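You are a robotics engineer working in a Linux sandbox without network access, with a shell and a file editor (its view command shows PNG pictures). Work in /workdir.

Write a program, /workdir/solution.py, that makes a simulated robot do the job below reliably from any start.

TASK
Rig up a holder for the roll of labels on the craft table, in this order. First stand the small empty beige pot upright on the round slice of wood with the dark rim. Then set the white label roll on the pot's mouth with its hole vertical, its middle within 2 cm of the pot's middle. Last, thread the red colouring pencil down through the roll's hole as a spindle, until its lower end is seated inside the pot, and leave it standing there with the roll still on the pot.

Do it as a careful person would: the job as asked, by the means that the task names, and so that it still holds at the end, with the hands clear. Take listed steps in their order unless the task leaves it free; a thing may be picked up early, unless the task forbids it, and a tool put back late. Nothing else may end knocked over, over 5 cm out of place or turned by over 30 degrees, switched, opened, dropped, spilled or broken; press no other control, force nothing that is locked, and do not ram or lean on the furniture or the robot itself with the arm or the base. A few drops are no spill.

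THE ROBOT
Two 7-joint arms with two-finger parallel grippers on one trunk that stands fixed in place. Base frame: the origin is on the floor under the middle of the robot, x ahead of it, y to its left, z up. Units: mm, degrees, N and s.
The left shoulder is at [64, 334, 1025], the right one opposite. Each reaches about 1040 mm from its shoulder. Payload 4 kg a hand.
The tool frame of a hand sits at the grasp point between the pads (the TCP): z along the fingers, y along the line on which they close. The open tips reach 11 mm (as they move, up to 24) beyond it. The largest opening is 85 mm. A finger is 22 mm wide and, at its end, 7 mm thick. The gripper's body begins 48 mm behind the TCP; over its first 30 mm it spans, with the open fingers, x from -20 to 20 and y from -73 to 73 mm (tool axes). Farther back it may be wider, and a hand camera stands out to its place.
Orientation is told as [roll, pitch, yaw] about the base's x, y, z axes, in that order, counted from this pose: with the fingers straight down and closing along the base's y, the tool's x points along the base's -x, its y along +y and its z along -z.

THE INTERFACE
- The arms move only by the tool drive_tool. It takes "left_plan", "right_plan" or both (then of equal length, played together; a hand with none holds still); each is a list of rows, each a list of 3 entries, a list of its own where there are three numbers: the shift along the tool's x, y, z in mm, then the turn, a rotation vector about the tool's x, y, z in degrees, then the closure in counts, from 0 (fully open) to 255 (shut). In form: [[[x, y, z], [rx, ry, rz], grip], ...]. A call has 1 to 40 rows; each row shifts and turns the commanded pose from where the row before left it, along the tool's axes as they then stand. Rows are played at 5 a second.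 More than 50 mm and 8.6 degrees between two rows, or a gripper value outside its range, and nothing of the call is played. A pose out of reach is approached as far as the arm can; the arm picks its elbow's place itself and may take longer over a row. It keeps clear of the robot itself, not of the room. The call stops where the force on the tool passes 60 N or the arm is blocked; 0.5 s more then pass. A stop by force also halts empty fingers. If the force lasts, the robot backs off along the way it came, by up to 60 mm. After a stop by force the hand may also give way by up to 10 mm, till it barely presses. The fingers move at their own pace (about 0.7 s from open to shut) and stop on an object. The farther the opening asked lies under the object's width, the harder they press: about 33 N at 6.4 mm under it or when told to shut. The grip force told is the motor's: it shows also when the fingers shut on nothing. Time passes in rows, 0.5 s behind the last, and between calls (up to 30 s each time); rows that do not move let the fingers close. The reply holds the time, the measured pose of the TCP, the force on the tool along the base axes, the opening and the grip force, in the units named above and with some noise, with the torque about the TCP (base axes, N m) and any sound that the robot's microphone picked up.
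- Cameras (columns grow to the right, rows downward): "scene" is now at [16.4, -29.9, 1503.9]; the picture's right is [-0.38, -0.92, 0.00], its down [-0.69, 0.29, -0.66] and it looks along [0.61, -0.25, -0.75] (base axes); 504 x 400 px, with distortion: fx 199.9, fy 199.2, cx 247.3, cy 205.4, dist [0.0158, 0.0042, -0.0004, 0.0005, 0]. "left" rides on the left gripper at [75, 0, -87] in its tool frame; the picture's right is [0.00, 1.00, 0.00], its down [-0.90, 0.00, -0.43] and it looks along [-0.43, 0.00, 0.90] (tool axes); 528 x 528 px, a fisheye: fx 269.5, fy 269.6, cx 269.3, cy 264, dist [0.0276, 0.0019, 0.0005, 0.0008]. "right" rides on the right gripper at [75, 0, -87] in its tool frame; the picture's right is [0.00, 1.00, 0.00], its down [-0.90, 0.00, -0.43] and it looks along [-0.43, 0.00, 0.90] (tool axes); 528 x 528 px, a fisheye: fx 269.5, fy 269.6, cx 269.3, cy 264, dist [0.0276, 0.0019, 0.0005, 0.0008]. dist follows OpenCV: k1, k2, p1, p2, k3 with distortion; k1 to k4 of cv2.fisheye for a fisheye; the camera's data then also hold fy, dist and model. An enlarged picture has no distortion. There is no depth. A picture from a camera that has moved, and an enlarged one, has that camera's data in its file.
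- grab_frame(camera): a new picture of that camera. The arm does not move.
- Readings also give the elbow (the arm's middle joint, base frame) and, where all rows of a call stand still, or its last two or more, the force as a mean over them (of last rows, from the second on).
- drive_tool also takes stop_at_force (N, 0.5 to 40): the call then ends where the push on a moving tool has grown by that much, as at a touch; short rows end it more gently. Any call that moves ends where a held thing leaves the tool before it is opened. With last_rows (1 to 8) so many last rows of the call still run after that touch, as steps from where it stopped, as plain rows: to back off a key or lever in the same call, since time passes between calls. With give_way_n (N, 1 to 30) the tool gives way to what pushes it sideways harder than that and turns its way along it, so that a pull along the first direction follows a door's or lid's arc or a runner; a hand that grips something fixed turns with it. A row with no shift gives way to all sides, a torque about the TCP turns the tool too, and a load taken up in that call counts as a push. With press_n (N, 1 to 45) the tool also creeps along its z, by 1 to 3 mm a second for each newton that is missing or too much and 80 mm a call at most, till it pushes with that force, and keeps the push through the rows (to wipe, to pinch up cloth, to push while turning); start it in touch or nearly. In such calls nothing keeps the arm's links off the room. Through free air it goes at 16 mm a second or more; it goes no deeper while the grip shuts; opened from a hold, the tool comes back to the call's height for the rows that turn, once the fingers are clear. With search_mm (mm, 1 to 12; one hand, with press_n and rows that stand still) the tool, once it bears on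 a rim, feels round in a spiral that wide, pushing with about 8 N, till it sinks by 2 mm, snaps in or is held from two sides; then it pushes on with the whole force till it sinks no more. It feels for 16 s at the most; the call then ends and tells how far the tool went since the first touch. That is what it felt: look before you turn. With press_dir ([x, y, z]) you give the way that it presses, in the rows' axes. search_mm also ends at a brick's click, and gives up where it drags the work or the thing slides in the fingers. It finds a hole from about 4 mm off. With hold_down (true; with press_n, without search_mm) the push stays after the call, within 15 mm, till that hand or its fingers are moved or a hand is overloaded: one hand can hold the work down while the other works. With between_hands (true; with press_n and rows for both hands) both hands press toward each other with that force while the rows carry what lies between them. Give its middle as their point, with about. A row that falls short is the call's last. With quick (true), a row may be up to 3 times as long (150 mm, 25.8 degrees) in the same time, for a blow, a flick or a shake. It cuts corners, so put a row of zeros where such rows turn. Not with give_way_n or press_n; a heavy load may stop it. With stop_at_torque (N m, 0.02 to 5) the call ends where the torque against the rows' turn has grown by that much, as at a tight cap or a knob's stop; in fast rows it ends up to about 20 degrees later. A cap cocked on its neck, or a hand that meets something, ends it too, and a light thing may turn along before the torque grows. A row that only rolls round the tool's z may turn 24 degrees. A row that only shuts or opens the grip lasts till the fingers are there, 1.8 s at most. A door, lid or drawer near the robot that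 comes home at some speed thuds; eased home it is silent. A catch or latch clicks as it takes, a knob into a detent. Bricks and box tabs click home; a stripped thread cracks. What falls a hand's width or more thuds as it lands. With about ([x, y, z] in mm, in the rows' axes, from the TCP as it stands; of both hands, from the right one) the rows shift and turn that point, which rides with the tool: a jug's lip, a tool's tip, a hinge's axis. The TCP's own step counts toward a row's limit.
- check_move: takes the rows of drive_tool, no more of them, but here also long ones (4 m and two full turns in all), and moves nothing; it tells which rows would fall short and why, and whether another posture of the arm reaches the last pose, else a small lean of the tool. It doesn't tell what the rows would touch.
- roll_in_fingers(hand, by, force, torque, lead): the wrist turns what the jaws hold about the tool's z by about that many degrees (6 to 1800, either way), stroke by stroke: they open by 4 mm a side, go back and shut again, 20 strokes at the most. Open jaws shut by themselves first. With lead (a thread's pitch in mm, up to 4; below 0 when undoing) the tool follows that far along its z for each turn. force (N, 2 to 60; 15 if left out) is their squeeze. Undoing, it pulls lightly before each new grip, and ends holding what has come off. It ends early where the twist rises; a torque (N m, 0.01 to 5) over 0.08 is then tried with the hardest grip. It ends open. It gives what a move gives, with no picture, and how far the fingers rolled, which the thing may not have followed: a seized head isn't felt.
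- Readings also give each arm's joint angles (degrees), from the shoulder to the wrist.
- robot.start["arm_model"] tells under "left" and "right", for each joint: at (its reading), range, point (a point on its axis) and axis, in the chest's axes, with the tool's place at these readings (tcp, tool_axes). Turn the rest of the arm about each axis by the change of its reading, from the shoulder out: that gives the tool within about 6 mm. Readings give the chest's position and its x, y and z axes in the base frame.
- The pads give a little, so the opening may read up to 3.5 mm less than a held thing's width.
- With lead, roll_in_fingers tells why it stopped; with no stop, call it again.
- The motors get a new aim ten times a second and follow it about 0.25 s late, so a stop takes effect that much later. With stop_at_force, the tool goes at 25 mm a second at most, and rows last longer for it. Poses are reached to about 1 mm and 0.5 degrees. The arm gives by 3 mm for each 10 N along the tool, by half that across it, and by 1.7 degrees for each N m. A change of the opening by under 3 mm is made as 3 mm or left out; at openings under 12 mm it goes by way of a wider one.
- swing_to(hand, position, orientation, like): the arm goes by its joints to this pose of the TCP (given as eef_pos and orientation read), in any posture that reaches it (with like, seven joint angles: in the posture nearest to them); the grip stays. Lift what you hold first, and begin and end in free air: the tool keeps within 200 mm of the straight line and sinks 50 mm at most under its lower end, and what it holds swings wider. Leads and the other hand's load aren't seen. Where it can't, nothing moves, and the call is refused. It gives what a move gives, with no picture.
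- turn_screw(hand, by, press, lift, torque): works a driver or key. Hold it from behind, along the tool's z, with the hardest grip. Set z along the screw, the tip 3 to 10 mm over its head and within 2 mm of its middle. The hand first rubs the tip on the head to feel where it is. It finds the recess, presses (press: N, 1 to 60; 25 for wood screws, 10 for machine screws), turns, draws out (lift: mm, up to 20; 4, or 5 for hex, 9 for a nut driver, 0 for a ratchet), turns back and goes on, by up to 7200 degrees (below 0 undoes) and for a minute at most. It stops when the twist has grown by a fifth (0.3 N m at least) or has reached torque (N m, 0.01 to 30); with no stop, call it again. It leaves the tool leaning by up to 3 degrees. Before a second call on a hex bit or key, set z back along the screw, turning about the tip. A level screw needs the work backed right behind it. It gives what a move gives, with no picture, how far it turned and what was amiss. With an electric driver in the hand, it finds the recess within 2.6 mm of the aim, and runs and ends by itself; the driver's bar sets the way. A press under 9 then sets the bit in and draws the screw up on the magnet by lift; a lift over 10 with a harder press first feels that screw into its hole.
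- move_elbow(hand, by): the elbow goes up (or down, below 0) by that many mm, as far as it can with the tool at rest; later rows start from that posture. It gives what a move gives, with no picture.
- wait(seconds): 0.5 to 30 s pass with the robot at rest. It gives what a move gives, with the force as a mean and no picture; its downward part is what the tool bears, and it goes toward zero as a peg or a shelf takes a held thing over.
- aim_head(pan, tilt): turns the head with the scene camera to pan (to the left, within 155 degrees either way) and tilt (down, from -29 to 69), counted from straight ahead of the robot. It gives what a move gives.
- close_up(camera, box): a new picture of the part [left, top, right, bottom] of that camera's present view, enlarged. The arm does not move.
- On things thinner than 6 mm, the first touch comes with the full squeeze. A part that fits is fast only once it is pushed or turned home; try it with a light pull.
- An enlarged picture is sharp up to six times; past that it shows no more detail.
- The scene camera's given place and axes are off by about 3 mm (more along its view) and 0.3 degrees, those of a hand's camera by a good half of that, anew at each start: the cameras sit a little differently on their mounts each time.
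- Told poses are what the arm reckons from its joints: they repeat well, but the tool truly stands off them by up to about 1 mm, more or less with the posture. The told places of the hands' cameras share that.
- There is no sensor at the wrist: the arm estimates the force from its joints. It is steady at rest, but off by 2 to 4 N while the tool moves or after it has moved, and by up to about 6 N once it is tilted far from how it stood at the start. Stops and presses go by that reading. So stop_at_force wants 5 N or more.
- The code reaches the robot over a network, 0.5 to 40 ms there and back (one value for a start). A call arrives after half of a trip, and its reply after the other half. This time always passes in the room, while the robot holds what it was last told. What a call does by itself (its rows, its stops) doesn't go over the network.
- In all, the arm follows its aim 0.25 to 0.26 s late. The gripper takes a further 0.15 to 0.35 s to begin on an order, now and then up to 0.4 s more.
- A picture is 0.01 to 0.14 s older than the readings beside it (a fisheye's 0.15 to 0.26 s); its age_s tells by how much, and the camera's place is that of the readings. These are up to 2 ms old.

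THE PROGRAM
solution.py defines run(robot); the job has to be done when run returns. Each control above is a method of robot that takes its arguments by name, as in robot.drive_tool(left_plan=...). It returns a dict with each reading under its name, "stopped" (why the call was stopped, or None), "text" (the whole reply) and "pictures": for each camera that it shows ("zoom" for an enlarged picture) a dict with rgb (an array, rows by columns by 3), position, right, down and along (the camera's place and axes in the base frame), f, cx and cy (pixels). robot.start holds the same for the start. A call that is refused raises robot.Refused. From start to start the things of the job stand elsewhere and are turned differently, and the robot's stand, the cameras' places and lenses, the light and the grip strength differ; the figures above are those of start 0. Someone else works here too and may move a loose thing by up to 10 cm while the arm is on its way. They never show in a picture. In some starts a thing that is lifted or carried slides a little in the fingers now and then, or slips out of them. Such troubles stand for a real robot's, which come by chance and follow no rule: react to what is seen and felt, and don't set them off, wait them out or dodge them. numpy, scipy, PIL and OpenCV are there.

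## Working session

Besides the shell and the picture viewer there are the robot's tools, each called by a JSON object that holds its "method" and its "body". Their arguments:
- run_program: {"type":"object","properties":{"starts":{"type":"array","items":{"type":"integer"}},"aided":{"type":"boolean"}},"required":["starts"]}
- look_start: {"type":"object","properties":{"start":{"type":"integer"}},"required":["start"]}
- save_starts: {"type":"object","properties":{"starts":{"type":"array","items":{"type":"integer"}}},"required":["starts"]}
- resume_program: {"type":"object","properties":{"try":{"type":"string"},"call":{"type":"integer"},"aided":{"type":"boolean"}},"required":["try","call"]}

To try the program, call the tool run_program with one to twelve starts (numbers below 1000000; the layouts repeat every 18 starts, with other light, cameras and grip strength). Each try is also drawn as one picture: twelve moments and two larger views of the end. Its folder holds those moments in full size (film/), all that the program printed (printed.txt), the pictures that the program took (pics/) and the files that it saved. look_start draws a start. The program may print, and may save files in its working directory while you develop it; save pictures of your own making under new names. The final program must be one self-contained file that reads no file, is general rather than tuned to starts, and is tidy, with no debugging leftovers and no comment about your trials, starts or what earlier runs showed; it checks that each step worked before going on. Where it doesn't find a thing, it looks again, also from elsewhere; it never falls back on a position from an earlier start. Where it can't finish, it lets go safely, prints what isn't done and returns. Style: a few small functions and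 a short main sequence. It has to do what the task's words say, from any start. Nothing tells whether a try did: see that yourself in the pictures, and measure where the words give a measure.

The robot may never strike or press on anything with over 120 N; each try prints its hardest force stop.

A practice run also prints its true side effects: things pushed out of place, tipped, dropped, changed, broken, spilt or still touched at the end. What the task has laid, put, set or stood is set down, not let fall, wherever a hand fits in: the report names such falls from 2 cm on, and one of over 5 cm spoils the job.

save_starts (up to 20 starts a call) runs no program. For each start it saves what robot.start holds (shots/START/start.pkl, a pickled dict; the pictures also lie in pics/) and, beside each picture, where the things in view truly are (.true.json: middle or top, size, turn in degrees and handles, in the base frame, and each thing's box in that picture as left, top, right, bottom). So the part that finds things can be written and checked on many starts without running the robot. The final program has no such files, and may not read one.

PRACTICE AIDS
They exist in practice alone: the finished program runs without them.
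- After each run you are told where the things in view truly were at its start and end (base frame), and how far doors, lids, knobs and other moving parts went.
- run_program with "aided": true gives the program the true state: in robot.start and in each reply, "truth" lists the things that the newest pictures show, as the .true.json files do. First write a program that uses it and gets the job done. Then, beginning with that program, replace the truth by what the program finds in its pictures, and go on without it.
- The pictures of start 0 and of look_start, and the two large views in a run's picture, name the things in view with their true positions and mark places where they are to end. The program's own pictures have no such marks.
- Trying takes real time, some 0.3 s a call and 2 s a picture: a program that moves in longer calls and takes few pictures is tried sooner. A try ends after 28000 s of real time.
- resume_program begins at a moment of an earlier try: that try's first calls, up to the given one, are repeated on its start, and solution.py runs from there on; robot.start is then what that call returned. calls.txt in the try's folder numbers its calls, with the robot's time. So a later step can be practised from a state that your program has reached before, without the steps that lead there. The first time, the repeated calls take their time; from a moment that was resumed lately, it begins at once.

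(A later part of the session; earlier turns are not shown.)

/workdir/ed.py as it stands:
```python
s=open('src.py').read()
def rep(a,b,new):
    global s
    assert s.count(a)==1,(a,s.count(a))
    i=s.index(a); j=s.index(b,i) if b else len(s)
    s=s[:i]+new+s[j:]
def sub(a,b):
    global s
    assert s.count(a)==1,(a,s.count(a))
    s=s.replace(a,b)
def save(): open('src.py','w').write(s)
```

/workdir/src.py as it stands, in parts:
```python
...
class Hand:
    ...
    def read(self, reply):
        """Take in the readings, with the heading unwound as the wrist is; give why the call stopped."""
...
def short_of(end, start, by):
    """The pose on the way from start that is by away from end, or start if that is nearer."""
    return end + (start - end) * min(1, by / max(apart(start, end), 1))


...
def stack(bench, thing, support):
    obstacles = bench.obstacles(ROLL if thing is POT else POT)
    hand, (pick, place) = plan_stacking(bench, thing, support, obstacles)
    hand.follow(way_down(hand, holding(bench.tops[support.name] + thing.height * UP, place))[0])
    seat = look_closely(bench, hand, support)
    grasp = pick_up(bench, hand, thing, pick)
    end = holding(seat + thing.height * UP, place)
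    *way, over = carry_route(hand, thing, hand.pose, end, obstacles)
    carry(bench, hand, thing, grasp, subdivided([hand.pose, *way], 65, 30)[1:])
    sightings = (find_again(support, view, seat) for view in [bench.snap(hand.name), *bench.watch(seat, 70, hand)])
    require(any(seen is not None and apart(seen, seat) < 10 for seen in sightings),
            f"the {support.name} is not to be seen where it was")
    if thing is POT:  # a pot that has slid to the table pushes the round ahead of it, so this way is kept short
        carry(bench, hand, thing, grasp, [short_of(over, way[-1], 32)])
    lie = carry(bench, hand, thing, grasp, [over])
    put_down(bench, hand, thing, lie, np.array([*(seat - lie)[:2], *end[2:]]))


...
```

{"method": "run_program", "body": {"starts": [0,1,4,13], "aided": true}}

```text
start 0: the program ran to its end; ended at 608 s after 290 calls; force stops 0; side effects: none; picture: runs/014_start0/film.png
truly, at the start (base frame, mm): stir stick pot middle [874.0, -225.0, 900.0], turned -111.0 degrees; wood round middle [669.0, -209.0, 864.0], turned -174.0 degrees; label roll middle [425.0, -78.0, 890.0], turned 43.0 degrees; colouring pencil middle [600.0, -68.0, 863.0], turned 11.0 degrees; pencil sharpener crank middle [323.0, 70.0, 954.0], turned to 0.0 degrees (shut 0.0, open 360.0); pencil sharpener middle [390.0, 70.0, 922.0], turned 0.0 degrees; gold foil seal middle [360.0, 220.0, 874.0], turned -180.0 degrees; gold foil seal middle [420.0, 220.0, 874.0], turned -180.0 degrees; foil seal rack middle [420.0, 220.0, 867.0], turned -180.0 degrees; gold foil seal middle [480.0, 220.0, 874.0], turned -180.0 degrees; colouring pencil middle [589.0, 53.0, 863.0], turned -180.0 degrees; colouring pencil middle [589.0, 81.0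, 863.0], turned -180.0 degrees
truly, at the end (base frame, mm): stir stick pot middle [666.0, -209.0, 908.0], turned -119.0 degrees; wood round middle [665.0, -207.0, 864.0], turned -170.0 degrees; label roll middle [666.0, -208.0, 978.0], turned 23.0 degrees; colouring pencil middle [600.0, -68.0, 863.0], turned 11.0 degrees; seal embosser lever middle [390.0, 465.0, 993.0], turned to -0.0 degrees (shut 0.0, open 55.0); seal embosser middle [390.0, 420.0, 888.0], turned 0.0 degrees; roller embosser crank middle [730.0, 306.0, 995.0], turned to 0.0 degrees (shut 0.0, open 360.0); roller embosser roller middle [730.0, 420.0, 923.0], turned to -0.0 degrees (shut 0.0, open 360.0); roller embosser middle [730.0, 420.0, 927.0], turned 90.0 degrees; gold foil seal middle [420.0, 220.0, 874.0], turned -180.0 degrees; gold foil seal middle [480.0, 220.0, 874.0], turned -180.0 degrees; foil seal rack middle [420.0, 220.0, 867.0], turned -180.0 degrees; gold foil seal middle [360.0, 220.0, 874.0], turned -180.0 degrees
truly, parts that move: pencil sharpener crank turns from 0 (shut) to 360 (open) degrees: 0 at the start, 0 to 0 on the way, 0 at the end; seal embosser lever turns from 0 (shut) to 55 (open) degrees: -0 at the start, -0 to -0 on the way, -0 at the end; roller embosser crank turns from 0 (shut) to 360 (open) degrees: 0 at the start, 0 to 0 on the way, 0 at the end; roller embosser roller turns from 0 (shut) to 360 (open) degrees: -0 at the start, -0 to -0 on the way, -0 at the end
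Setback: the pot is not to be seen where it was
Setback: the pot slid in the fingers
Setback: INJECTED release 1
Setback: the pot is not to be seen upright
Setback: the pot is not to be seen upright
Setback: the pot is not to be seen upright
Setback: the pot is not to be seen upright
Setback: INJECTED release 2
The holder is rigged.

start 1: the program ran to its end; ended at 357 s after 194 calls; force stops 0; side effects: none; picture: runs/014_start1/film.png
truly, at the start (base frame, mm): stir stick pot middle [691.0, -262.0, 900.0], turned 58.0 degrees; wood round middle [674.0, -16.0, 864.0], turned 113.0 degrees; label roll middle [650.0, 277.0, 890.0], turned 60.0 degrees; colouring pencil middle [615.0, 185.0, 863.0], turned 5.0 degrees
truly, at the end (base frame, mm): stir stick pot middle [674.0, -17.0, 908.0], turned 69.0 degrees; wood round middle [674.0, -17.0, 864.0], turned 114.0 degrees; label roll middle [675.0, -16.0, 978.0], turned 35.0 degrees; colouring pencil middle [615.0, 185.0, 863.0], turned 5.0 degrees
truly, parts that move: pencil sharpener crank turns from 0 (shut) to 360 (open) degrees: 0 at the start, 0 to 0 on the way, 0 at the end; roller embosser crank turns from 0 (shut) to 360 (open) degrees: 0 at the start, 0 to 0 on the way, 0 at the end
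Setback: INJECTED release 1
Setback: the pot is not to be seen upright
Setback: INJECTED release 2
The holder is rigged.

start 4: the program ran to its end; ended at 288 s after 115 calls; force stops 0; side effects: none; picture: runs/014_start4/film.png
truly, at the start (base frame, mm): stir stick pot middle [977.0, -63.0, 900.0], turned -130.0 degrees; wood round middle [823.0, -216.0, 864.0], turned 80.0 degrees; label roll middle [546.0, -172.0, 890.0], turned 118.0 degrees; colouring pencil middle [669.0, -11.0, 863.0], turned -36.0 degrees; pencil sharpener crank middle [323.0, 70.0, 954.0], turned to 0.0 degrees (shut 0.0, open 360.0); pencil sharpener middle [390.0, 70.0, 922.0], turned 0.0 degrees; gold foil seal middle [360.0, 220.0, 874.0], turned 180.0 degrees; gold foil seal middle [420.0, 220.0, 874.0], turned 180.0 degrees; foil seal rack middle [420.0, 220.0, 867.0], turned 180.0 degrees; gold foil seal middle [480.0, 220.0, 874.0], turned 180.0 degrees; colouring pencil middle [589.0, 81.0, 863.0], turned 180.0 degrees; colouring pencil middle [589.0, 53.0, 863.0], turned 180.0 degrees; seal embosser lever middle [390.0, 465.0, 993.0], turned to -0.0 degrees (shut 0.0, open 55.0); greeting card middle [637.0, 185.0, 874.0], turned 180.0 degrees
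truly, at the end (base frame, mm): stir stick pot middle [862.0, -178.0, 905.0], turned -134.0 degrees; wood round middle [823.0, -216.0, 864.0], turned 80.0 degrees; label roll middle [546.0, -172.0, 890.0], turned 118.0 degrees; colouring pencil middle [669.0, -11.0, 863.0], turned -36.0 degrees; seal embosser lever middle [390.0, 465.0, 993.0], turned to -0.0 degrees (shut 0.0, open 55.0); seal embosser middle [390.0, 420.0, 888.0], turned 0.0 degrees; roller embosser crank middle [730.0, 306.0, 995.0], turned to 0.0 degrees (shut 0.0, open 360.0); roller embosser roller middle [730.0, 420.0, 923.0], turned to -0.0 degrees (shut 0.0, open 360.0); roller embosser middle [730.0, 420.0, 927.0], turned 90.0 degrees; gold foil seal middle [480.0, 220.0, 874.0], turned 180.0 degrees; gold foil seal middle [420.0, 220.0, 874.0], turned 180.0 degrees; foil seal rack middle [420.0, 220.0, 867.0], turned 180.0 degrees; gold foil seal middle [360.0, 220.0, 874.0], turned 180.0 degrees
truly, parts that move: pencil sharpener crank turns from 0 (shut) to 360 (open) degrees: 0 at the start, 0 to 0 on the way, 0 at the end; seal embosser lever turns from 0 (shut) to 55 (open) degrees: -0 at the start, -0 to -0 on the way, -0 at the end; roller embosser crank turns from 0 (shut) to 360 (open) degrees: 0 at the start, 0 to 0 on the way, 0 at the end; roller embosser roller turns from 0 (shut) to 360 (open) degrees: -0 at the start, -0 to -0 on the way, -0 at the end
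Setback: INJECTED release 1
Setback: the pot is not to be seen upright
Setback: the pot is not to be seen upright
Setback: the pot is not to be seen upright
Setback: the pot is not to be seen upright
Setback: the pot is not to be seen upright
Not done: stand the pot on the wood round; set the label roll on the pot

start 13: the program ran to its end; ended at 404 s after 206 calls; force stops 0; side effects: none; picture: runs/014_start13/film.png
truly, at the start (base frame, mm): stir stick pot middle [693.0, 45.0, 900.0], turned 126.0 degrees; wood round middle [658.0, -109.0, 864.0], turned 170.0 degrees; label roll middle [541.0, -152.0, 890.0], turned -74.0 degrees; colouring pencil middle [489.0, 139.0, 863.0], turned -82.0 degrees; pencil sharpener crank middle [323.0, 120.0, 954.0], turned to 0.0 degrees (shut 0.0, open 360.0); pencil sharpener middle [390.0, 120.0, 922.0], turned 0.0 degrees; gold foil seal middle [360.0, 270.0, 874.0], turned 180.0 degrees; gold foil seal middle [420.0, 270.0, 874.0], turned 180.0 degrees; foil seal rack middle [420.0, 270.0, 867.0], turned 180.0 degrees; gold foil seal middle [480.0, 270.0, 874.0], turned 180.0 degrees; colouring pencil middle [589.0, 131.0, 863.0], turned 180.0 degrees; colouring pencil middle [589.0, 103.0, 863.0], turned 180.0 degrees; greeting card middle [637.0, 235.0, 874.0], turned 180.0 degrees; seal embosser lever middle [390.0, 515.0, 993.0], turned to -0.0 degrees (shut 0.0, open 55.0)
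truly, at the end (base frame, mm): stir stick pot middle [659.0, -109.0, 908.0], turned 122.0 degrees; wood round middle [657.0, -110.0, 864.0], turned 170.0 degrees; label roll middle [660.0, -109.0, 978.0], turned -36.0 degrees; colouring pencil middle [489.0, 139.0, 863.0], turned -82.0 degrees; seal embosser lever middle [390.0, 515.0, 993.0], turned to -0.0 degrees (shut 0.0, open 55.0); seal embosser middle [390.0, 470.0, 888.0], turned 0.0 degrees; roller embosser crank middle [730.0, 356.0, 995.0], turned to 0.0 degrees (shut 0.0, open 360.0); gold foil seal middle [420.0, 270.0, 874.0], turned 180.0 degrees; gold foil seal middle [480.0, 270.0, 874.0], turned 180.0 degrees; roller embosser roller middle [730.0, 470.0, 923.0], turned to -0.0 degrees (shut 0.0, open 360.0); foil seal rack middle [420.0, 270.0, 867.0], turned 180.0 degrees; gold foil seal middle [360.0, 270.0, 874.0], turned 180.0 degrees; roller embosser middle [730.0, 470.0, 927.0], turned 90.0 degrees
truly, parts that move: pencil sharpener crank turns from 0 (shut) to 360 (open) degrees: 0 at the start, 0 to 0 on the way, 0 at the end; seal embosser lever turns from 0 (shut) to 55 (open) degrees: -0 at the start, -0 to -0 on the way, -0 at the end; roller embosser crank turns from 0 (shut) to 360 (open) degrees: 0 at the start, 0 to 0 on the way, 0 at the end; roller embosser roller turns from 0 (shut) to 360 (open) degrees: -0 at the start, -0 to -0 on the way, -0 at the end
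Setback: INJECTED release 1
Setback: the pot is not to be seen where it was
Setback: INJECTED release 2
Setback: the pot slid in the fingers
The holder is rigged.
```

```bash
cd /workdir && python3 - <<'E'
exec(open('ed.py').read())
sub("short_of(over, way[-1], 32)","short_of(over, way[-1], 24)")
save()
E
cp src.py solution.py && cp src.py src_b015.py && python3 -m py_compile solution.py && (python3 -m pyflakes solution.py 2>/dev/null; true) && awk 'length>120' solution.py | wc -l && wc -l solution.py && grep -n "open(\|truth\|pickle\|import " solution.py && sed -n '/^def short_of/,/^# -* threading/p' solution.py
```

```text
0
803 solution.py
7:from collections import Counter, namedtuple
8:from itertools import product
10:import cv2
11:import numpy as np
12:from scipy import ndimage
13:from scipy.spatial import cKDTree
14:from scipy.spatial.transform import Rotation
def short_of(end, start, by):
    """The pose on the way from start that is by away from end, or start if that is nearer."""
    return end + (start - end) * min(1, by / max(apart(start, end), 1))


def carry_route(hand, thing, start, end, obstacles):
    """The lowest clear route for a held thing: up, to just short of its support, and over that."""
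    foot = to_held_top(start) - thing.height * UP + thing.radius * SPOKES[::4]
    balls = np.vstack([hand_balls(2 * thing.radius), np.column_stack([foot @ axes(start), np.zeros(len(foot))])])
    short, routes = short_of(end, start, 105), []
    for lift in (25, 60, 105, 160):
        low = max(TABLE + thing.height - GRIP_DEPTH + lift, start[2] + 5)
        high = max(low, end[2] + 17)
        route = [at_height(start, low), at_height(short, low), at_height(short, high), at_height(end, high)]
        routes.append((cost(hand, route, balls, obstacles) + lift / 300, route))
    return min(routes, key=lambda option: option[0])[1]


def plan_stacking(bench, thing, support, obstacles):
    """The hand and its stances for taking the thing and for setting it on the support."""
    top, goal = bench.tops[thing.name], bench.tops[support.name] + thing.height * UP
    plans = []
    for hand, tilt in product(bench.hands, range(20, 71, 10)):
        (pick_cost, pick), (place_cost, place) = (best_stance(hand, at, tilt, obstacles) for at in (top, goal))
        to_pick, to_place = way_down(hand, holding(top, pick)), way_down(hand, holding(goal, place))
        plans.append(Plan(pick_cost + place_cost + ((tilt - 40) / 100) ** 2, hand, (thing.name, tilt),
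                          [to_place[0], *to_pick, to_pick[1], *to_place[1:]], (pick, place)))
    return bench.choose(plans, f"no hand can bring the {thing.name} to the {support.name}")


def look_closely(bench, hand, thing):
    """The thing's top as the working hand's camera sees it, if it is still about where it was."""
    top = find_again(thing, bench.snap(hand.name), bench.tops[thing.name])
    require(top is not None, f"the {thing.name} is not to be seen where it was")
    bench.tops[thing.name] = top
    return top


def top_in_hand(bench, hand, thing):
    """From the TCP to the top of the thing between the fingers (nan if unseen); its seeming size tells how far."""
    view = bench.snap(hand.name)
    top, radius = fit_ring(view, thing, hand.pose[:3] + to_held_top(hand.pose))
    return view["position"] + (top - view["position"]) * thing.edge / radius - hand.pose[:3]


def pick_up(bench, hand, thing, stance):
    """Grip the thing; give how its top then lies from the TCP."""
    top = bench.tops[thing.name]
    for stop in range(2):
        hand.follow(way_down(hand, holding(top, stance))[stop])
        top = look_closely(bench, hand, thing)
    hand.follow(backed_off(holding(top, stance), 50))
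    hand.follow(holding(top, stance), step=5, stop_at_force=8)
    grasp = top_in_hand(bench, hand, thing)
    require(apart(hand.pose[:3] + grasp, top) < 5, f"the {thing.name} is not between the fingers")
    hand.grip(2 * thing.radius - 7)
    require(hand.holds, f"the fingers missed the {thing.name}")
    return grasp


def carry(bench, hand, thing, grasp, stages):
    """Go from stage to stage while the thing keeps its place in the fingers; give how it lies in them."""
    for pose in stages:
        hand.follow(pose, step=25)
        lie = top_in_hand(bench, hand, thing)
        if not np.linalg.norm(lie - grasp) < 9:
            hand.set_down()
            raise Setback(f"the {thing.name} slid in the fingers")
    return lie


def put_down(bench, hand, thing, lie, end):
    """Lower the thing until the hand feels it borne or sees it pushed up in the fingers; let go and back off."""
    touched = hand.move(shifted(end, 10 * UP), 5, stop_at_force=8) or hand.feel_down(end[2] - 8)
    require(touched or top_in_hand(bench, hand, thing)[2] > lie[2] + 4, f"nothing bears the {thing.name}")
    hand.grip(FULL_OPENING)
    hand.follow(backed_off(hand.pose, 55), step=15)


def stack(bench, thing, support):
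    obstacles = bench.obstacles(ROLL if thing is POT else POT)
    hand, (pick, place) = plan_stacking(bench, thing, support, obstacles)
    hand.follow(way_down(hand, holding(bench.tops[support.name] + thing.height * UP, place))[0])
    seat = look_closely(bench, hand, support)
    grasp = pick_up(bench, hand, thing, pick)
    end = holding(seat + thing.height * UP, place)
    *way, over = carry_route(hand, thing, hand.pose, end, obstacles)
    carry(bench, hand, thing, grasp, subdivided([hand.pose, *way], 65, 30)[1:])
    sightings = (find_again(support, view, seat) for view in [bench.snap(hand.name), *bench.watch(seat, 70, hand)])
    require(any(seen is not None and apart(seen, seat) < 10 for seen in sightings),
            f"the {support.name} is not to be seen where it was")
    if thing is POT:  # a pot that has slid to the table pushes the round ahead of it, so this way is kept short
        carry(bench, hand, thing, grasp, [short_of(over, way[-1], 24)])
    lie = carry(bench, hand, thing, grasp, [over])
    put_down(bench, hand, thing, lie, np.array([*(seat - lie)[:2], *end[2:]]))


# ---------------------------------------------------------------- threading the pencil
```

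{"method": "run_program", "body": {"starts": [43,44,45,46,47,48,49,50,51,52,53,54], "aided": false}}

```text
start 43: the program ran to its end; ended at 284 s after 157 calls; force stops 0; side effects: none; picture: runs/015_start43/film.png
truly, at the start (base frame, mm): stir stick pot middle [518.0, -256.0, 900.0], turned 70.0 degrees; wood round middle [640.0, -125.0, 864.0], turned -27.0 degrees; label roll middle [522.0, 227.0, 890.0], turned -115.0 degrees; colouring pencil middle [607.0, 148.0, 863.0], turned -176.0 degrees; filled resin mould middle [750.0, -220.0, 866.0], turned 90.0 degrees
truly, at the end (base frame, mm): stir stick pot middle [641.0, -124.0, 908.0], turned 75.0 degrees; wood round middle [640.0, -125.0, 864.0], turned -27.0 degrees; label roll middle [641.0, -123.0, 978.0], turned -147.0 degrees; colouring pencil middle [641.0, -123.0, 951.0], turned -157.0 degrees; pencil sharpener crank middle [770.0, 427.0, 954.0], turned to 0.0 degrees (shut 0.0, open 360.0)
truly, parts that move: pencil sharpener crank turns from 0 (shut) to 360 (open) degrees: 0 at the start, 0 to 0 on the way, 0 at the end; roller embosser crank turns from 0 (shut) to 360 (open) degrees: 0 at the start, 0 to 0 on the way, 0 at the end
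Setback: the pot is not to be seen where it was
The holder is rigged.

start 44: the program ran to its end; ended at 212 s after 129 calls; force stops 0; side effects: none; picture: runs/015_start44/film.png
truly, at the start (base frame, mm): stir stick pot middle [897.0, -15.0, 900.0], turned -63.0 degrees; wood round middle [757.0, -116.0, 864.0], turned -10.0 degrees; label roll middle [637.0, -158.0, 890.0], turned 136.0 degrees; colouring pencil middle [423.0, -19.0, 863.0], turned 16.0 degrees; pencil sharpener crank middle [373.0, 120.0, 954.0], turned to 0.0 degrees (shut 0.0, open 360.0); pencil sharpener middle [440.0, 120.0, 922.0], turned 0.0 degrees; gold foil seal middle [410.0, 270.0, 874.0], turned -180.0 degrees; gold foil seal middle [470.0, 270.0, 874.0], turned -180.0 degrees; foil seal rack middle [470.0, 270.0, 867.0], turned -180.0 degrees; gold foil seal middle [530.0, 270.0, 874.0], turned -180.0 degrees; colouring pencil middle [639.0, 131.0, 863.0], turned -180.0 degrees; colouring pencil middle [639.0, 103.0, 863.0], turned -180.0 degrees; seal embosser lever middle [440.0, 515.0, 993.0], turned to -0.0 degrees (shut 0.0, open 55.0); greeting card middle [687.0, 235.0, 874.0], turned -180.0 degrees
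truly, at the end (base frame, mm): stir stick pot middle [758.0, -117.0, 908.0], turned -78.0 degrees; wood round middle [757.0, -116.0, 864.0], turned -10.0 degrees; label roll middle [759.0, -117.0, 978.0], turned 135.0 degrees; colouring pencil middle [760.0, -117.0, 951.0], turned 16.0 degrees; seal embosser lever middle [440.0, 515.0, 993.0], turned to -0.0 degrees (shut 0.0, open 55.0); seal embosser middle [440.0, 470.0, 888.0], turned 0.0 degrees; gold foil seal middle [470.0, 270.0, 874.0], turned -180.0 degrees; gold foil seal middle [410.0, 270.0, 874.0], turned -180.0 degrees; gold foil seal middle [530.0, 270.0, 874.0], turned -180.0 degrees; foil seal rack middle [470.0, 270.0, 867.0], turned -180.0 degrees; roller embosser crank middle [780.0, 356.0, 995.0], turned to 0.0 degrees (shut 0.0, open 360.0); roller embosser roller middle [780.0, 470.0, 923.0], turned to -0.0 degrees (shut 0.0, open 360.0); pencil sharpener crank middle [373.0, 120.0, 954.0], turned to 0.0 degrees (shut 0.0, open 360.0)
truly, parts that move: pencil sharpener crank turns from 0 (shut) to 360 (open) degrees: 0 at the start, 0 to 0 on the way, 0 at the end; seal embosser lever turns from 0 (shut) to 55 (open) degrees: -0 at the start, -0 to -0 on the way, -0 at the end; roller embosser crank turns from 0 (shut) to 360 (open) degrees: 0 at the start, 0 to 0 on the way, 0 at the end; roller embosser roller turns from 0 (shut) to 360 (open) degrees: -0 at the start, -0 to -0 on the way, -0 at the end
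The holder is rigged.

start 45: the program ran to its end; ended at 250 s after 143 calls; force stops 0; side effects: none; picture: runs/015_start45/film.png
truly, at the start (base frame, mm): stir stick pot middle [906.0, -101.0, 900.0], turned -72.0 degrees; wood round middle [629.0, -128.0, 864.0], turned -7.0 degrees; label roll middle [425.0, -87.0, 890.0], turned -130.0 degrees; colouring pencil middle [657.0, -65.0, 863.0], turned -179.0 degrees; pencil sharpener crank middle [323.0, 120.0, 954.0], turned to 0.0 degrees (shut 0.0, open 360.0); pencil sharpener middle [390.0, 120.0, 922.0], turned 0.0 degrees; gold foil seal middle [360.0, 270.0, 874.0], turned 180.0 degrees; gold foil seal middle [420.0, 270.0, 874.0], turned 180.0 degrees; foil seal rack middle [420.0, 270.0, 867.0], turned 180.0 degrees; gold foil seal middle [480.0, 270.0, 874.0], turned 180.0 degrees; colouring pencil middle [589.0, 103.0, 863.0], turned 180.0 degrees; colouring pencil middle [589.0, 131.0, 863.0], turned 180.0 degrees; greeting card middle [637.0, 235.0, 874.0], turned 180.0 degrees
truly, at the end (base frame, mm): stir stick pot middle [628.0, -127.0, 908.0], turned -67.0 degrees; wood round middle [629.0, -128.0, 864.0], turned -7.0 degrees; label roll middle [629.0, -128.0, 978.0], turned -120.0 degrees; colouring pencil middle [629.0, -122.0, 951.0], turned -11.0 degrees; seal embosser lever middle [390.0, 515.0, 993.0], turned to -0.0 degrees (shut 0.0, open 55.0); seal embosser middle [390.0, 470.0, 888.0], turned 0.0 degrees; roller embosser crank middle [730.0, 356.0, 995.0], turned to 0.0 degrees (shut 0.0, open 360.0); gold foil seal middle [420.0, 270.0, 874.0], turned 180.0 degrees; gold foil seal middle [480.0, 270.0, 874.0], turned 180.0 degrees; roller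 embosser roller middle [730.0, 470.0, 923.0], turned to -0.0 degrees (shut 0.0, open 360.0); foil seal rack middle [420.0, 270.0, 867.0], turned 180.0 degrees; gold foil seal middle [360.0, 270.0, 874.0], turned 180.0 degrees; roller embosser middle [730.0, 470.0, 927.0], turned 90.0 degrees
truly, parts that move: pencil sharpener crank turns from 0 (shut) to 360 (open) degrees: 0 at the start, 0 to 0 on the way, 0 at the end; seal embosser lever turns from 0 (shut) to 55 (open) degrees: -0 at the start, -0 to -0 on the way, -0 at the end; roller embosser crank turns from 0 (shut) to 360 (open) degrees: 0 at the start, 0 to 0 on the way, 0 at the end; roller embosser roller turns from 0 (shut) to 360 (open) degrees: -0 at the start, -0 to -0 on the way, -0 at the end
The holder is rigged.

start 46: the program ran to its end; ended at 361 s after 192 calls; force stops 0; side effects: none; picture: runs/015_start46/film.png
truly, at the start (base frame, mm): stir stick pot middle [881.0, -112.0, 900.0], turned -170.0 degrees; wood round middle [663.0, -35.0, 864.0], turned 172.0 degrees; label roll middle [465.0, -44.0, 890.0], turned -85.0 degrees; colouring pencil middle [594.0, -39.0, 863.0], turned -92.0 degrees; pencil sharpener crank middle [323.0, 70.0, 954.0], turned to 0.0 degrees (shut 0.0, open 360.0); pencil sharpener middle [390.0, 70.0, 922.0], turned 0.0 degrees; gold foil seal middle [420.0, 220.0, 874.0], turned 180.0 degrees; gold foil seal middle [480.0, 220.0, 874.0], turned 180.0 degrees; gold foil seal middle [360.0, 220.0, 874.0], turned 180.0 degrees; foil seal rack middle [420.0, 220.0, 867.0], turned 180.0 degrees; colouring pencil middle [589.0, 81.0, 863.0], turned 180.0 degrees; seal embosser lever middle [390.0, 465.0, 993.0], turned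 to -0.0 degrees (shut 0.0, open 55.0); greeting card middle [637.0, 185.0, 874.0], turned 180.0 degrees; colouring pencil middle [589.0, 53.0, 863.0], turned 180.0 degrees; roller embosser crank middle [730.0, 306.0, 995.0], turned to 0.0 degrees (shut 0.0, open 360.0); seal embosser middle [390.0, 420.0, 888.0], turned 0.0 degrees
truly, at the end (base frame, mm): stir stick pot middle [663.0, -33.0, 908.0], turned -155.0 degrees; wood round middle [663.0, -35.0, 864.0], turned 172.0 degrees; label roll middle [665.0, -31.0, 978.0], turned -128.0 degrees; colouring pencil middle [669.0, -31.0, 951.0], turned 13.0 degrees; seal embosser lever middle [390.0, 465.0, 993.0], turned to -0.0 degrees (shut 0.0, open 55.0); seal embosser middle [390.0, 420.0, 888.0], turned 0.0 degrees; roller embosser crank middle [730.0, 306.0, 995.0], turned to 0.0 degrees (shut 0.0, open 360.0); roller embosser roller middle [730.0, 420.0, 923.0], turned to -0.0 degrees (shut 0.0, open 360.0); roller embosser middle [730.0, 420.0, 927.0], turned 90.0 degrees; gold foil seal middle [420.0, 220.0, 874.0], turned 180.0 degrees; gold foil seal middle [480.0, 220.0, 874.0], turned 180.0 degrees; foil seal rack middle [420.0, 220.0, 867.0], turned 180.0 degrees; gold foil seal middle [360.0, 220.0, 874.0], turned 180.0 degrees
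truly, parts that move: pencil sharpener crank turns from 0 (shut) to 360 (open) degrees: 0 at the start, 0 to 0 on the way, 0 at the end; seal embosser lever turns from 0 (shut) to 55 (open) degrees: -0 at the start, -0 to -0 on the way, -0 at the end; roller embosser crank turns from 0 (shut) to 360 (open) degrees: 0 at the start, 0 to 0 on the way, 0 at the end; roller embosser roller turns from 0 (shut) to 360 (open) degrees: -0 at the start, -0 to -0 on the way, -0 at the end
Setback: the label roll is not to be seen where it was
Setback: the label roll slid in the fingers
The holder is rigged.

start 47: the program ran to its end; ended at 433 s after 230 calls; force stops 0; side effects: none; picture: runs/015_start47/film.png
truly, at the start (base frame, mm): stir stick pot middle [701.0, 33.0, 900.0], turned -94.0 degrees; wood round middle [815.0, -167.0, 864.0], turned -11.0 degrees; label roll middle [546.0, 49.0, 890.0], turned 167.0 degrees; colouring pencil middle [403.0, -14.0, 863.0], turned -26.0 degrees; pencil sharpener crank middle [323.0, 120.0, 954.0], turned to 0.0 degrees (shut 0.0, open 360.0); pencil sharpener middle [390.0, 120.0, 922.0], turned 0.0 degrees; gold foil seal middle [420.0, 270.0, 874.0], turned 180.0 degrees; gold foil seal middle [480.0, 270.0, 874.0], turned 180.0 degrees; gold foil seal middle [360.0, 270.0, 874.0], turned 180.0 degrees; foil seal rack middle [420.0, 270.0, 867.0], turned 180.0 degrees; colouring pencil middle [589.0, 131.0, 863.0], turned 180.0 degrees; colouring pencil middle [589.0, 103.0, 863.0], turned 180.0 degrees; greeting card middle [637.0, 235.0, 874.0], turned 180.0 degrees; seal embosser lever middle [390.0, 515.0, 993.0], turned to -0.0 degrees (shut 0.0, open 55.0); roller embosser crank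 middle [730.0, 356.0, 995.0], turned to 0.0 degrees (shut 0.0, open 360.0); seal embosser middle [390.0, 470.0, 888.0], turned 0.0 degrees
truly, at the end (base frame, mm): stir stick pot middle [815.0, -168.0, 908.0], turned -117.0 degrees; wood round middle [815.0, -167.0, 864.0], turned -11.0 degrees; label roll middle [817.0, -169.0, 978.0], turned 105.0 degrees; colouring pencil middle [816.0, -169.0, 951.0], turned -120.0 degrees; seal embosser lever middle [390.0, 515.0, 993.0], turned to -0.0 degrees (shut 0.0, open 55.0); seal embosser middle [390.0, 470.0, 888.0], turned 0.0 degrees; roller embosser crank middle [730.0, 356.0, 995.0], turned to 0.0 degrees (shut 0.0, open 360.0); gold foil seal middle [420.0, 270.0, 874.0], turned 180.0 degrees; gold foil seal middle [480.0, 270.0, 874.0], turned 180.0 degrees; roller embosser roller middle [730.0, 470.0, 923.0], turned to -0.0 degrees (shut 0.0, open 360.0); foil seal rack middle [420.0, 270.0, 867.0], turned 180.0 degrees; gold foil seal middle [360.0, 270.0, 874.0], turned 180.0 degrees; roller embosser middle [730.0, 470.0, 927.0], turned 90.0 degrees
truly, parts that move: pencil sharpener crank turns from 0 (shut) to 360 (open) degrees: 0 at the start, 0 to 0 on the way, 0 at the end; seal embosser lever turns from 0 (shut) to 55 (open) degrees: -0 at the start, -0 to -0 on the way, -0 at the end; roller embosser crank turns from 0 (shut) to 360 (open) degrees: 0 at the start, 0 to 0 on the way, 0 at the end; roller embosser roller turns from 0 (shut) to 360 (open) degrees: -0 at the start, -0 to -0 on the way, -0 at the end
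Setback: the pot slid in the fingers
Setback: the pot slid in the fingers
Setback: the label roll is not to be seen where it was
The holder is rigged.

start 48: the program ran to its end; ended at 286 s after 153 calls; force stops 0; side effects: none; picture: runs/015_start48/film.png
truly, at the start (base frame, mm): stir stick pot middle [505.0, -249.0, 900.0], turned 43.0 degrees; wood round middle [609.0, 38.0, 864.0], turned -17.0 degrees; label roll middle [567.0, 169.0, 890.0], turned 70.0 degrees; colouring pencil middle [737.0, 268.0, 863.0], turned 15.0 degrees
truly, at the end (base frame, mm): stir stick pot middle [608.0, 37.0, 908.0], turned 63.0 degrees; wood round middle [609.0, 38.0, 864.0], turned -17.0 degrees; label roll middle [609.0, 37.0, 978.0], turned 60.0 degrees; colouring pencil middle [610.0, 33.0, 951.0], turned 93.0 degrees; pencil sharpener crank middle [770.0, 427.0, 954.0], turned to 0.0 degrees (shut 0.0, open 360.0)
truly, parts that move: pencil sharpener crank turns from 0 (shut) to 360 (open) degrees: 0 at the start, 0 to 0 on the way, 0 at the end; roller embosser crank turns from 0 (shut) to 360 (open) degrees: 0 at the start, 0 to 0 on the way, 0 at the end
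Setback: the pot is not to be seen where it was
The holder is rigged.

start 49: the program ran to its end; ended at 213 s after 127 calls; force stops 0; side effects: none; picture: runs/015_start49/film.png
truly, at the start (base frame, mm): stir stick pot middle [693.0, 45.0, 900.0], turned 126.0 degrees; wood round middle [658.0, -109.0, 864.0], turned 170.0 degrees; label roll middle [541.0, -152.0, 890.0], turned -74.0 degrees; colouring pencil middle [489.0, 139.0, 863.0], turned -82.0 degrees; pencil sharpener crank middle [323.0, 120.0, 954.0], turned to 0.0 degrees (shut 0.0, open 360.0); pencil sharpener middle [390.0, 120.0, 922.0], turned 0.0 degrees; gold foil seal middle [360.0, 270.0, 874.0], turned 180.0 degrees; gold foil seal middle [420.0, 270.0, 874.0], turned 180.0 degrees; foil seal rack middle [420.0, 270.0, 867.0], turned 180.0 degrees; gold foil seal middle [480.0, 270.0, 874.0], turned 180.0 degrees; colouring pencil middle [589.0, 131.0, 863.0], turned 180.0 degrees; colouring pencil middle [589.0, 103.0, 863.0], turned 180.0 degrees; greeting card middle [637.0, 235.0, 874.0], turned 180.0 degrees; seal embosser lever middle [390.0, 515.0, 993.0], turned to -0.0 degrees (shut 0.0, open 55.0)
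truly, at the end (base frame, mm): stir stick pot middle [658.0, -109.0, 908.0], turned 114.0 degrees; wood round middle [658.0, -109.0, 864.0], turned 170.0 degrees; label roll middle [659.0, -109.0, 978.0], turned -36.0 degrees; colouring pencil middle [657.0, -110.0, 951.0], turned 134.0 degrees; seal embosser lever middle [390.0, 515.0, 993.0], turned to -0.0 degrees (shut 0.0, open 55.0); seal embosser middle [390.0, 470.0, 888.0], turned 0.0 degrees; roller embosser crank middle [730.0, 356.0, 995.0], turned to 0.0 degrees (shut 0.0, open 360.0); gold foil seal middle [420.0, 270.0, 874.0], turned 180.0 degrees; gold foil seal middle [480.0, 270.0, 874.0], turned 180.0 degrees; roller embosser roller middle [730.0, 470.0, 923.0], turned to -0.0 degrees (shut 0.0, open 360.0); foil seal rack middle [420.0, 270.0, 867.0], turned 180.0 degrees; gold foil seal middle [360.0, 270.0, 874.0], turned 180.0 degrees; roller embosser middle [730.0, 470.0, 927.0], turned 90.0 degrees
truly, parts that move: pencil sharpener crank turns from 0 (shut) to 360 (open) degrees: 0 at the start, 0 to 0 on the way, 0 at the end; seal embosser lever turns from 0 (shut) to 55 (open) degrees: -0 at the start, -0 to -0 on the way, -0 at the end; roller embosser crank turns from 0 (shut) to 360 (open) degrees: 0 at the start, 0 to 0 on the way, 0 at the end; roller embosser roller turns from 0 (shut) to 360 (open) degrees: -0 at the start, -0 to -0 on the way, -0 at the end
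The holder is rigged.

start 50: the program ran to its end; ended at 377 s after 203 calls; force stops 0; side effects: none; picture: runs/015_start50/film.png
truly, at the start (base frame, mm): stir stick pot middle [973.0, -124.0, 900.0], turned -46.0 degrees; wood round middle [711.0, -8.0, 864.0], turned -139.0 degrees; label roll middle [436.0, -68.0, 890.0], turned -94.0 degrees; colouring pencil middle [499.0, 159.0, 863.0], turned 93.0 degrees; pencil sharpener crank middle [323.0, 120.0, 954.0], turned to 0.0 degrees (shut 0.0, open 360.0); pencil sharpener middle [390.0, 120.0, 922.0], turned 0.0 degrees; gold foil seal middle [360.0, 270.0, 874.0], turned 180.0 degrees; gold foil seal middle [420.0, 270.0, 874.0], turned 180.0 degrees; foil seal rack middle [420.0, 270.0, 867.0], turned 180.0 degrees; gold foil seal middle [480.0, 270.0, 874.0], turned 180.0 degrees; colouring pencil middle [589.0, 103.0, 863.0], turned 180.0 degrees; colouring pencil middle [589.0, 131.0, 863.0], turned 180.0 degrees; greeting card middle [637.0, 235.0, 874.0], turned 180.0 degrees
truly, at the end (base frame, mm): stir stick pot middle [710.0, -8.0, 908.0], turned -30.0 degrees; wood round middle [711.0, -8.0, 864.0], turned -139.0 degrees; label roll middle [709.0, -9.0, 978.0], turned -100.0 degrees; colouring pencil middle [707.0, -8.0, 951.0], turned 116.0 degrees; seal embosser lever middle [390.0, 515.0, 993.0], turned to -0.0 degrees (shut 0.0, open 55.0); seal embosser middle [390.0, 470.0, 888.0], turned 0.0 degrees; roller embosser crank middle [730.0, 356.0, 995.0], turned to 0.0 degrees (shut 0.0, open 360.0); gold foil seal middle [420.0, 270.0, 874.0], turned 180.0 degrees; gold foil seal middle [480.0, 270.0, 874.0], turned 180.0 degrees; foil seal rack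 middle [420.0, 270.0, 867.0], turned 180.0 degrees; roller embosser roller middle [730.0, 470.0, 923.0], turned to -0.0 degrees (shut 0.0, open 360.0); gold foil seal middle [360.0, 270.0, 874.0], turned 180.0 degrees; roller embosser middle [730.0, 470.0, 927.0], turned 90.0 degrees
truly, parts that move: pencil sharpener crank turns from 0 (shut) to 360 (open) degrees: 0 at the start, 0 to 0 on the way, 0 at the end; seal embosser lever turns from 0 (shut) to 55 (open) degrees: -0 at the start, -0 to -0 on the way, -0 at the end; roller embosser crank turns from 0 (shut) to 360 (open) degrees: 0 at the start, 0 to 0 on the way, 0 at the end; roller embosser roller turns from 0 (shut) to 360 (open) degrees: -0 at the start, -0 to -0 on the way, -0 at the end
Setback: the pot slid in the fingers
Setback: the label roll slid in the fingers
The holder is rigged.

start 51: the program ran to its end; ended at 425 s after 218 calls; force stops 0; side effects: none; picture: runs/015_start51/film.png
truly, at the start (base frame, mm): stir stick pot middle [764.0, 64.0, 900.0], turned -11.0 degrees; wood round middle [668.0, -78.0, 864.0], turned -61.0 degrees; label roll middle [482.0, -111.0, 890.0], turned -167.0 degrees; colouring pencil middle [578.0, -8.0, 863.0], turned -79.0 degrees; pencil sharpener crank middle [323.0, 170.0, 954.0], turned to 0.0 degrees (shut 0.0, open 360.0); pencil sharpener middle [390.0, 170.0, 922.0], turned 0.0 degrees; gold foil seal middle [360.0, 320.0, 874.0], turned 180.0 degrees; gold foil seal middle [420.0, 320.0, 874.0], turned 180.0 degrees; foil seal rack middle [420.0, 320.0, 867.0], turned 180.0 degrees; gold foil seal middle [480.0, 320.0, 874.0], turned 180.0 degrees; colouring pencil middle [589.0, 153.0, 863.0], turned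 180.0 degrees; colouring pencil middle [589.0, 181.0, 863.0], turned 180.0 degrees
truly, at the end (base frame, mm): stir stick pot middle [668.0, -78.0, 908.0], turned -20.0 degrees; wood round middle [668.0, -78.0, 864.0], turned -61.0 degrees; label roll middle [668.0, -78.0, 978.0], turned -160.0 degrees; colouring pencil middle [669.0, -74.0, 951.0], turned -109.0 degrees; seal embosser lever middle [390.0, 565.0, 993.0], turned to -0.0 degrees (shut 0.0, open 55.0); seal embosser middle [390.0, 520.0, 888.0], turned 0.0 degrees; roller embosser crank middle [730.0, 406.0, 995.0], turned to 0.0 degrees (shut 0.0, open 360.0); gold foil seal middle [420.0, 320.0, 874.0], turned 180.0 degrees; gold foil seal middle [480.0, 320.0, 874.0], turned 180.0 degrees; foil seal rack middle [420.0, 320.0, 867.0], turned 180.0 degrees; gold foil seal middle [360.0, 320.0, 874.0], turned 180.0 degrees; roller embosser roller middle [730.0, 520.0, 923.0], turned to -0.0 degrees (shut 0.0, open 360.0); pencil sharpener crank middle [323.0, 170.0, 954.0], turned to 0.0 degrees (shut 0.0, open 360.0); roller embosser middle [730.0, 520.0, 927.0], turned 90.0 degrees; greeting card middle [637.0, 285.0, 874.0], turned 180.0 degrees; pencil sharpener middle [390.0, 170.0, 922.0], turned 0.0 degrees
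truly, parts that move: pencil sharpener crank turns from 0 (shut) to 360 (open) degrees: 0 at the start, 0 to 0 on the way, 0 at the end; seal embosser lever turns from 0 (shut) to 55 (open) degrees: -0 at the start, -0 to -0 on the way, -0 at the end; roller embosser crank turns from 0 (shut) to 360 (open) degrees: 0 at the start, 0 to 0 on the way, 0 at the end; roller embosser roller turns from 0 (shut) to 360 (open) degrees: -0 at the start, -0 to -0 on the way, -0 at the end
Setback: the pot is not to be seen where it was
Setback: the pot slid in the fingers
Setback: the label roll slid in the fingers
The holder is rigged.

start 52: the program ran to its end; ended at 302 s after 166 calls; force stops 0; side effects: none; picture: runs/015_start52/film.png
truly, at the start (base frame, mm): stir stick pot middle [961.0, -120.0, 900.0], turned -108.0 degrees; wood round middle [693.0, -78.0, 864.0], turned -177.0 degrees; label roll middle [589.0, -1.0, 890.0], turned 114.0 degrees; colouring pencil middle [610.0, 100.0, 863.0], turned 176.0 degrees; pencil sharpener crank middle [323.0, 170.0, 954.0], turned to 0.0 degrees (shut 0.0, open 360.0); pencil sharpener middle [390.0, 170.0, 922.0], turned 0.0 degrees; gold foil seal middle [420.0, 320.0, 874.0], turned -180.0 degrees; gold foil seal middle [360.0, 320.0, 874.0], turned -180.0 degrees; gold foil seal middle [480.0, 320.0, 874.0], turned -180.0 degrees; foil seal rack middle [420.0, 320.0, 867.0], turned -180.0 degrees; colouring pencil middle [589.0, 181.0, 863.0], turned -180.0 degrees; colouring pencil middle [589.0, 153.0, 863.0], turned -180.0 degrees; greeting card middle [637.0, 285.0, 874.0], turned -180.0 degrees; seal embosser lever middle [390.0, 565.0, 993.0], turned to -0.0 degrees (shut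 0.0, open 55.0); roller embosser crank middle [730.0, 406.0, 995.0], turned to 0.0 degrees (shut 0.0, open 360.0); greeting card middle [740.0, 285.0, 874.0], turned -180.0 degrees
truly, at the end (base frame, mm): stir stick pot middle [693.0, -78.0, 908.0], turned -100.0 degrees; wood round middle [693.0, -78.0, 864.0], turned -177.0 degrees; label roll middle [693.0, -78.0, 978.0], turned 98.0 degrees; colouring pencil middle [692.0, -77.0, 951.0], turned 118.0 degrees; seal embosser lever middle [390.0, 565.0, 993.0], turned to -0.0 degrees (shut 0.0, open 55.0); seal embosser middle [390.0, 520.0, 888.0], turned 0.0 degrees; roller embosser crank middle [730.0, 406.0, 995.0], turned to 0.0 degrees (shut 0.0, open 360.0); gold foil seal middle [420.0, 320.0, 874.0], turned -180.0 degrees; gold foil seal middle [480.0, 320.0, 874.0], turned -180.0 degrees; foil seal rack middle [420.0, 320.0, 867.0], turned -180.0 degrees; gold foil seal middle [360.0, 320.0, 874.0], turned -180.0 degrees; roller embosser roller middle [730.0, 520.0, 923.0], turned to -0.0 degrees (shut 0.0, open 360.0); pencil sharpener crank middle [323.0, 170.0, 954.0], turned to 0.0 degrees (shut 0.0, open 360.0); roller embosser middle [730.0, 520.0, 927.0], turned 90.0 degrees; greeting card middle [637.0, 285.0, 874.0], turned -180.0 degrees; pencil sharpener middle [390.0, 170.0, 922.0], turned 0.0 degrees
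truly, parts that move: pencil sharpener crank turns from 0 (shut) to 360 (open) degrees: 0 at the start, 0 to 0 on the way, 0 at the end; seal embosser lever turns from 0 (shut) to 55 (open) degrees: -0 at the start, -0 to -0 on the way, -0 at the end; roller embosser crank turns from 0 (shut) to 360 (open) degrees: 0 at the start, 0 to 0 on the way, 0 at the end; roller embosser roller turns from 0 (shut) to 360 (open) degrees: -0 at the start, -0 to -0 on the way, -0 at the end
Setback: the label roll slid in the fingers
The holder is rigged.

start 53: the program ran to its end; ended at 306 s after 171 calls; force stops 0; side effects: none; picture: runs/015_start53/film.png
truly, at the start (base frame, mm): stir stick pot middle [781.0, -113.0, 900.0], turned 87.0 degrees; wood round middle [910.0, -76.0, 864.0], turned -47.0 degrees; label roll middle [434.0, -23.0, 890.0], turned -110.0 degrees; colouring pencil middle [577.0, 17.0, 863.0], turned 6.0 degrees; pencil sharpener crank middle [323.0, 120.0, 954.0], turned to 0.0 degrees (shut 0.0, open 360.0); pencil sharpener middle [390.0, 120.0, 922.0], turned 0.0 degrees; gold foil seal middle [420.0, 270.0, 874.0], turned 180.0 degrees; gold foil seal middle [480.0, 270.0, 874.0], turned 180.0 degrees; foil seal rack middle [420.0, 270.0, 867.0], turned 180.0 degrees; colouring pencil middle [589.0, 131.0, 863.0], turned 180.0 degrees; colouring pencil middle [589.0, 103.0, 863.0], turned 180.0 degrees; gold foil seal middle [360.0, 270.0, 874.0], turned 180.0 degrees; greeting card middle [637.0, 235.0, 874.0], turned 180.0 degrees; roller embosser crank middle [730.0, 356.0, 995.0], turned to 0.0 degrees (shut 0.0, open 360.0); foam dauber middle [770.0, 100.0, 910.0], turned 180.0 degrees; greeting card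 middle [740.0, 235.0, 874.0], turned 180.0 degrees
truly, at the end (base frame, mm): stir stick pot middle [910.0, -74.0, 908.0], turned 86.0 degrees; wood round middle [910.0, -76.0, 864.0], turned -47.0 degrees; label roll middle [910.0, -73.0, 978.0], turned -137.0 degrees; colouring pencil middle [908.0, -74.0, 951.0], turned -163.0 degrees; seal embosser lever middle [390.0, 515.0, 993.0], turned to -0.0 degrees (shut 0.0, open 55.0); seal embosser middle [390.0, 470.0, 888.0], turned 0.0 degrees; roller embosser crank middle [730.0, 356.0, 995.0], turned to 0.0 degrees (shut 0.0, open 360.0); gold foil seal middle [420.0, 270.0, 874.0], turned 180.0 degrees; gold foil seal middle [480.0, 270.0, 874.0], turned 180.0 degrees; roller embosser roller middle [730.0, 470.0, 923.0], turned to -0.0 degrees (shut 0.0, open 360.0); foil seal rack middle [420.0, 270.0, 867.0], turned 180.0 degrees; gold foil seal middle [360.0, 270.0, 874.0], turned 180.0 degrees; roller embosser middle [730.0, 470.0, 927.0], turned 90.0 degrees
truly, parts that move: pencil sharpener crank turns from 0 (shut) to 360 (open) degrees: 0 at the start, 0 to 0 on the way, 0 at the end; roller embosser crank turns from 0 (shut) to 360 (open) degrees: 0 at the start, 0 to 0 on the way, 0 at the end; seal embosser lever turns from 0 (shut) to 55 (open) degrees: -0 at the start, -0 to -0 on the way, -0 at the end; roller embosser roller turns from 0 (shut) to 360 (open) degrees: -0 at the start, -0 to -0 on the way, -0 at the end
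Setback: the fingers missed the pencil
The holder is rigged.

start 54: the program ran to its end; ended at 219 s after 133 calls; force stops 0; side effects: none; picture: runs/015_start54/film.png
truly, at the start (base frame, mm): stir stick pot middle [874.0, -225.0, 900.0], turned -111.0 degrees; wood round middle [669.0, -209.0, 864.0], turned -174.0 degrees; label roll middle [425.0, -78.0, 890.0], turned 43.0 degrees; colouring pencil middle [600.0, -68.0, 863.0], turned 11.0 degrees; pencil sharpener crank middle [323.0, 70.0, 954.0], turned to 0.0 degrees (shut 0.0, open 360.0); pencil sharpener middle [390.0, 70.0, 922.0], turned 0.0 degrees; gold foil seal middle [360.0, 220.0, 874.0], turned 180.0 degrees; gold foil seal middle [420.0, 220.0, 874.0], turned 180.0 degrees; foil seal rack middle [420.0, 220.0, 867.0], turned 180.0 degrees; gold foil seal middle [480.0, 220.0, 874.0], turned 180.0 degrees; colouring pencil middle [589.0, 53.0, 863.0], turned 180.0 degrees; colouring pencil middle [589.0, 81.0, 863.0], turned 180.0 degrees; greeting card middle [637.0, 185.0, 874.0], turned 180.0 degrees; seal embosser lever middle [390.0, 465.0, 993.0], turned to -0.0 degrees (shut 0.0, open 55.0)
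truly, at the end (base frame, mm): stir stick pot middle [669.0, -208.0, 908.0], turned -107.0 degrees; wood round middle [669.0, -209.0, 864.0], turned -174.0 degrees; label roll middle [669.0, -208.0, 978.0], turned 35.0 degrees; colouring pencil middle [674.0, -209.0, 951.0], turned -20.0 degrees; seal embosser lever middle [390.0, 465.0, 993.0], turned to -0.0 degrees (shut 0.0, open 55.0); seal embosser middle [390.0, 420.0, 888.0], turned 0.0 degrees; roller embosser crank middle [730.0, 306.0, 995.0], turned to 0.0 degrees (shut 0.0, open 360.0); roller embosser roller middle [730.0, 420.0, 923.0], turned to -0.0 degrees (shut 0.0, open 360.0); roller embosser middle [730.0, 420.0, 927.0], turned 90.0 degrees; gold foil seal middle [420.0, 220.0, 874.0], turned 180.0 degrees; gold foil seal middle [480.0, 220.0, 874.0], turned 180.0 degrees; foil seal rack middle [420.0, 220.0, 867.0], turned 180.0 degrees; gold foil seal middle [360.0, 220.0, 874.0], turned 180.0 degrees
truly, parts that move: pencil sharpener crank turns from 0 (shut) to 360 (open) degrees: 0 at the start, 0 to 0 on the way, 0 at the end; seal embosser lever turns from 0 (shut) to 55 (open) degrees: -0 at the start, -0 to -0 on the way, -0 at the end; roller embosser crank turns from 0 (shut) to 360 (open) degrees: 0 at the start, 0 to 0 on the way, 0 at the end; roller embosser roller turns from 0 (shut) to 360 (open) degrees: -0 at the start, -0 to -0 on the way, -0 at the end
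The holder is rigged.
```

```bash
cd /workdir && ls runs/015_start47 runs/015_start47/film && head -c 900 runs/015_start47/calls.txt; echo; grep -ih "block\|thud\|sound\|left the tool\|refus" runs/015_*/calls.txt runs/015_*/printed.txt | cut -c1-200 | head; cmp src.py solution.py && python3 - <<'E'
import glob
from PIL import Image, ImageDraw
W=Image.new('RGB',(1600,1200))
for i,r in enumerate(sorted(glob.glob('runs/015_*'))):
    f=[p for p in sorted(glob.glob(r+'/pics/*zoom.png'))][-3]
    im=Image.open(f); im.thumbnail((400,400)); ImageDraw.Draw(im).text((5,5),r[-7:],fill='blue'); W.paste(im,(400*(i%4),400*(i//4)))
W.save('pics/a.png')
E
```

```text
runs/015_start47:
calls.txt
film
film.png
pics
printed.txt
solution.py

runs/015_start47/film:
00_0s.png
01_19s.png
02_47s.png
03_77s.png
04_96s.png
05_125s.png
06_156s.png
07_194s.png
08_239s.png
09_310s.png
10_371s.png
11_433s.png
1 4.2 s swing_to
2 10.4 s swing_to
3 11.6 s aim_head
4 11.6 s grab_frame
5 11.6 s grab_frame
6 11.6 s grab_frame
7 11.7 s close_up
8 11.7 s close_up
9 11.7 s close_up
10 19.2 s swing_to
11 19.2 s grab_frame
12 22.7 s swing_to
13 22.8 s grab_frame
14 29.1 s swing_to
15 36.6 s swing_to
16 36.6 s grab_frame
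17 40.1 s swing_to
18 40.2 s grab_frame
19 46.5 s swing_to
20 58.2 s swing_to
21 58.3 s check_move
22 59.8 s drive_tool
23 59.8 s grab_frame
24 62.5 s drive_tool
25 62.5 s grab_frame
26 64.1 s drive_tool
27 64.1 s grab_frame
28 65.2 s drive_tool
29 69.1 s drive_tool
30 69.1 s grab_frame
31 71.0 s drive_tool
32 72.1 s drive_tool
33 72.1 s grab_frame
34 74.2 s drive_tool
35 74.2 s grab_frame
36 77.0 s drive_tool
37 78.3 s drive_tool
38 80.3 s drive_tool
39 82.2 s drive_tool
40 83.3 s drive_tool
41 89.7 s swing_to
42 89.7 s close_up
43 89.7 s close_up
44 89.8 s close_up
45 96.3 s swing_to
4
```

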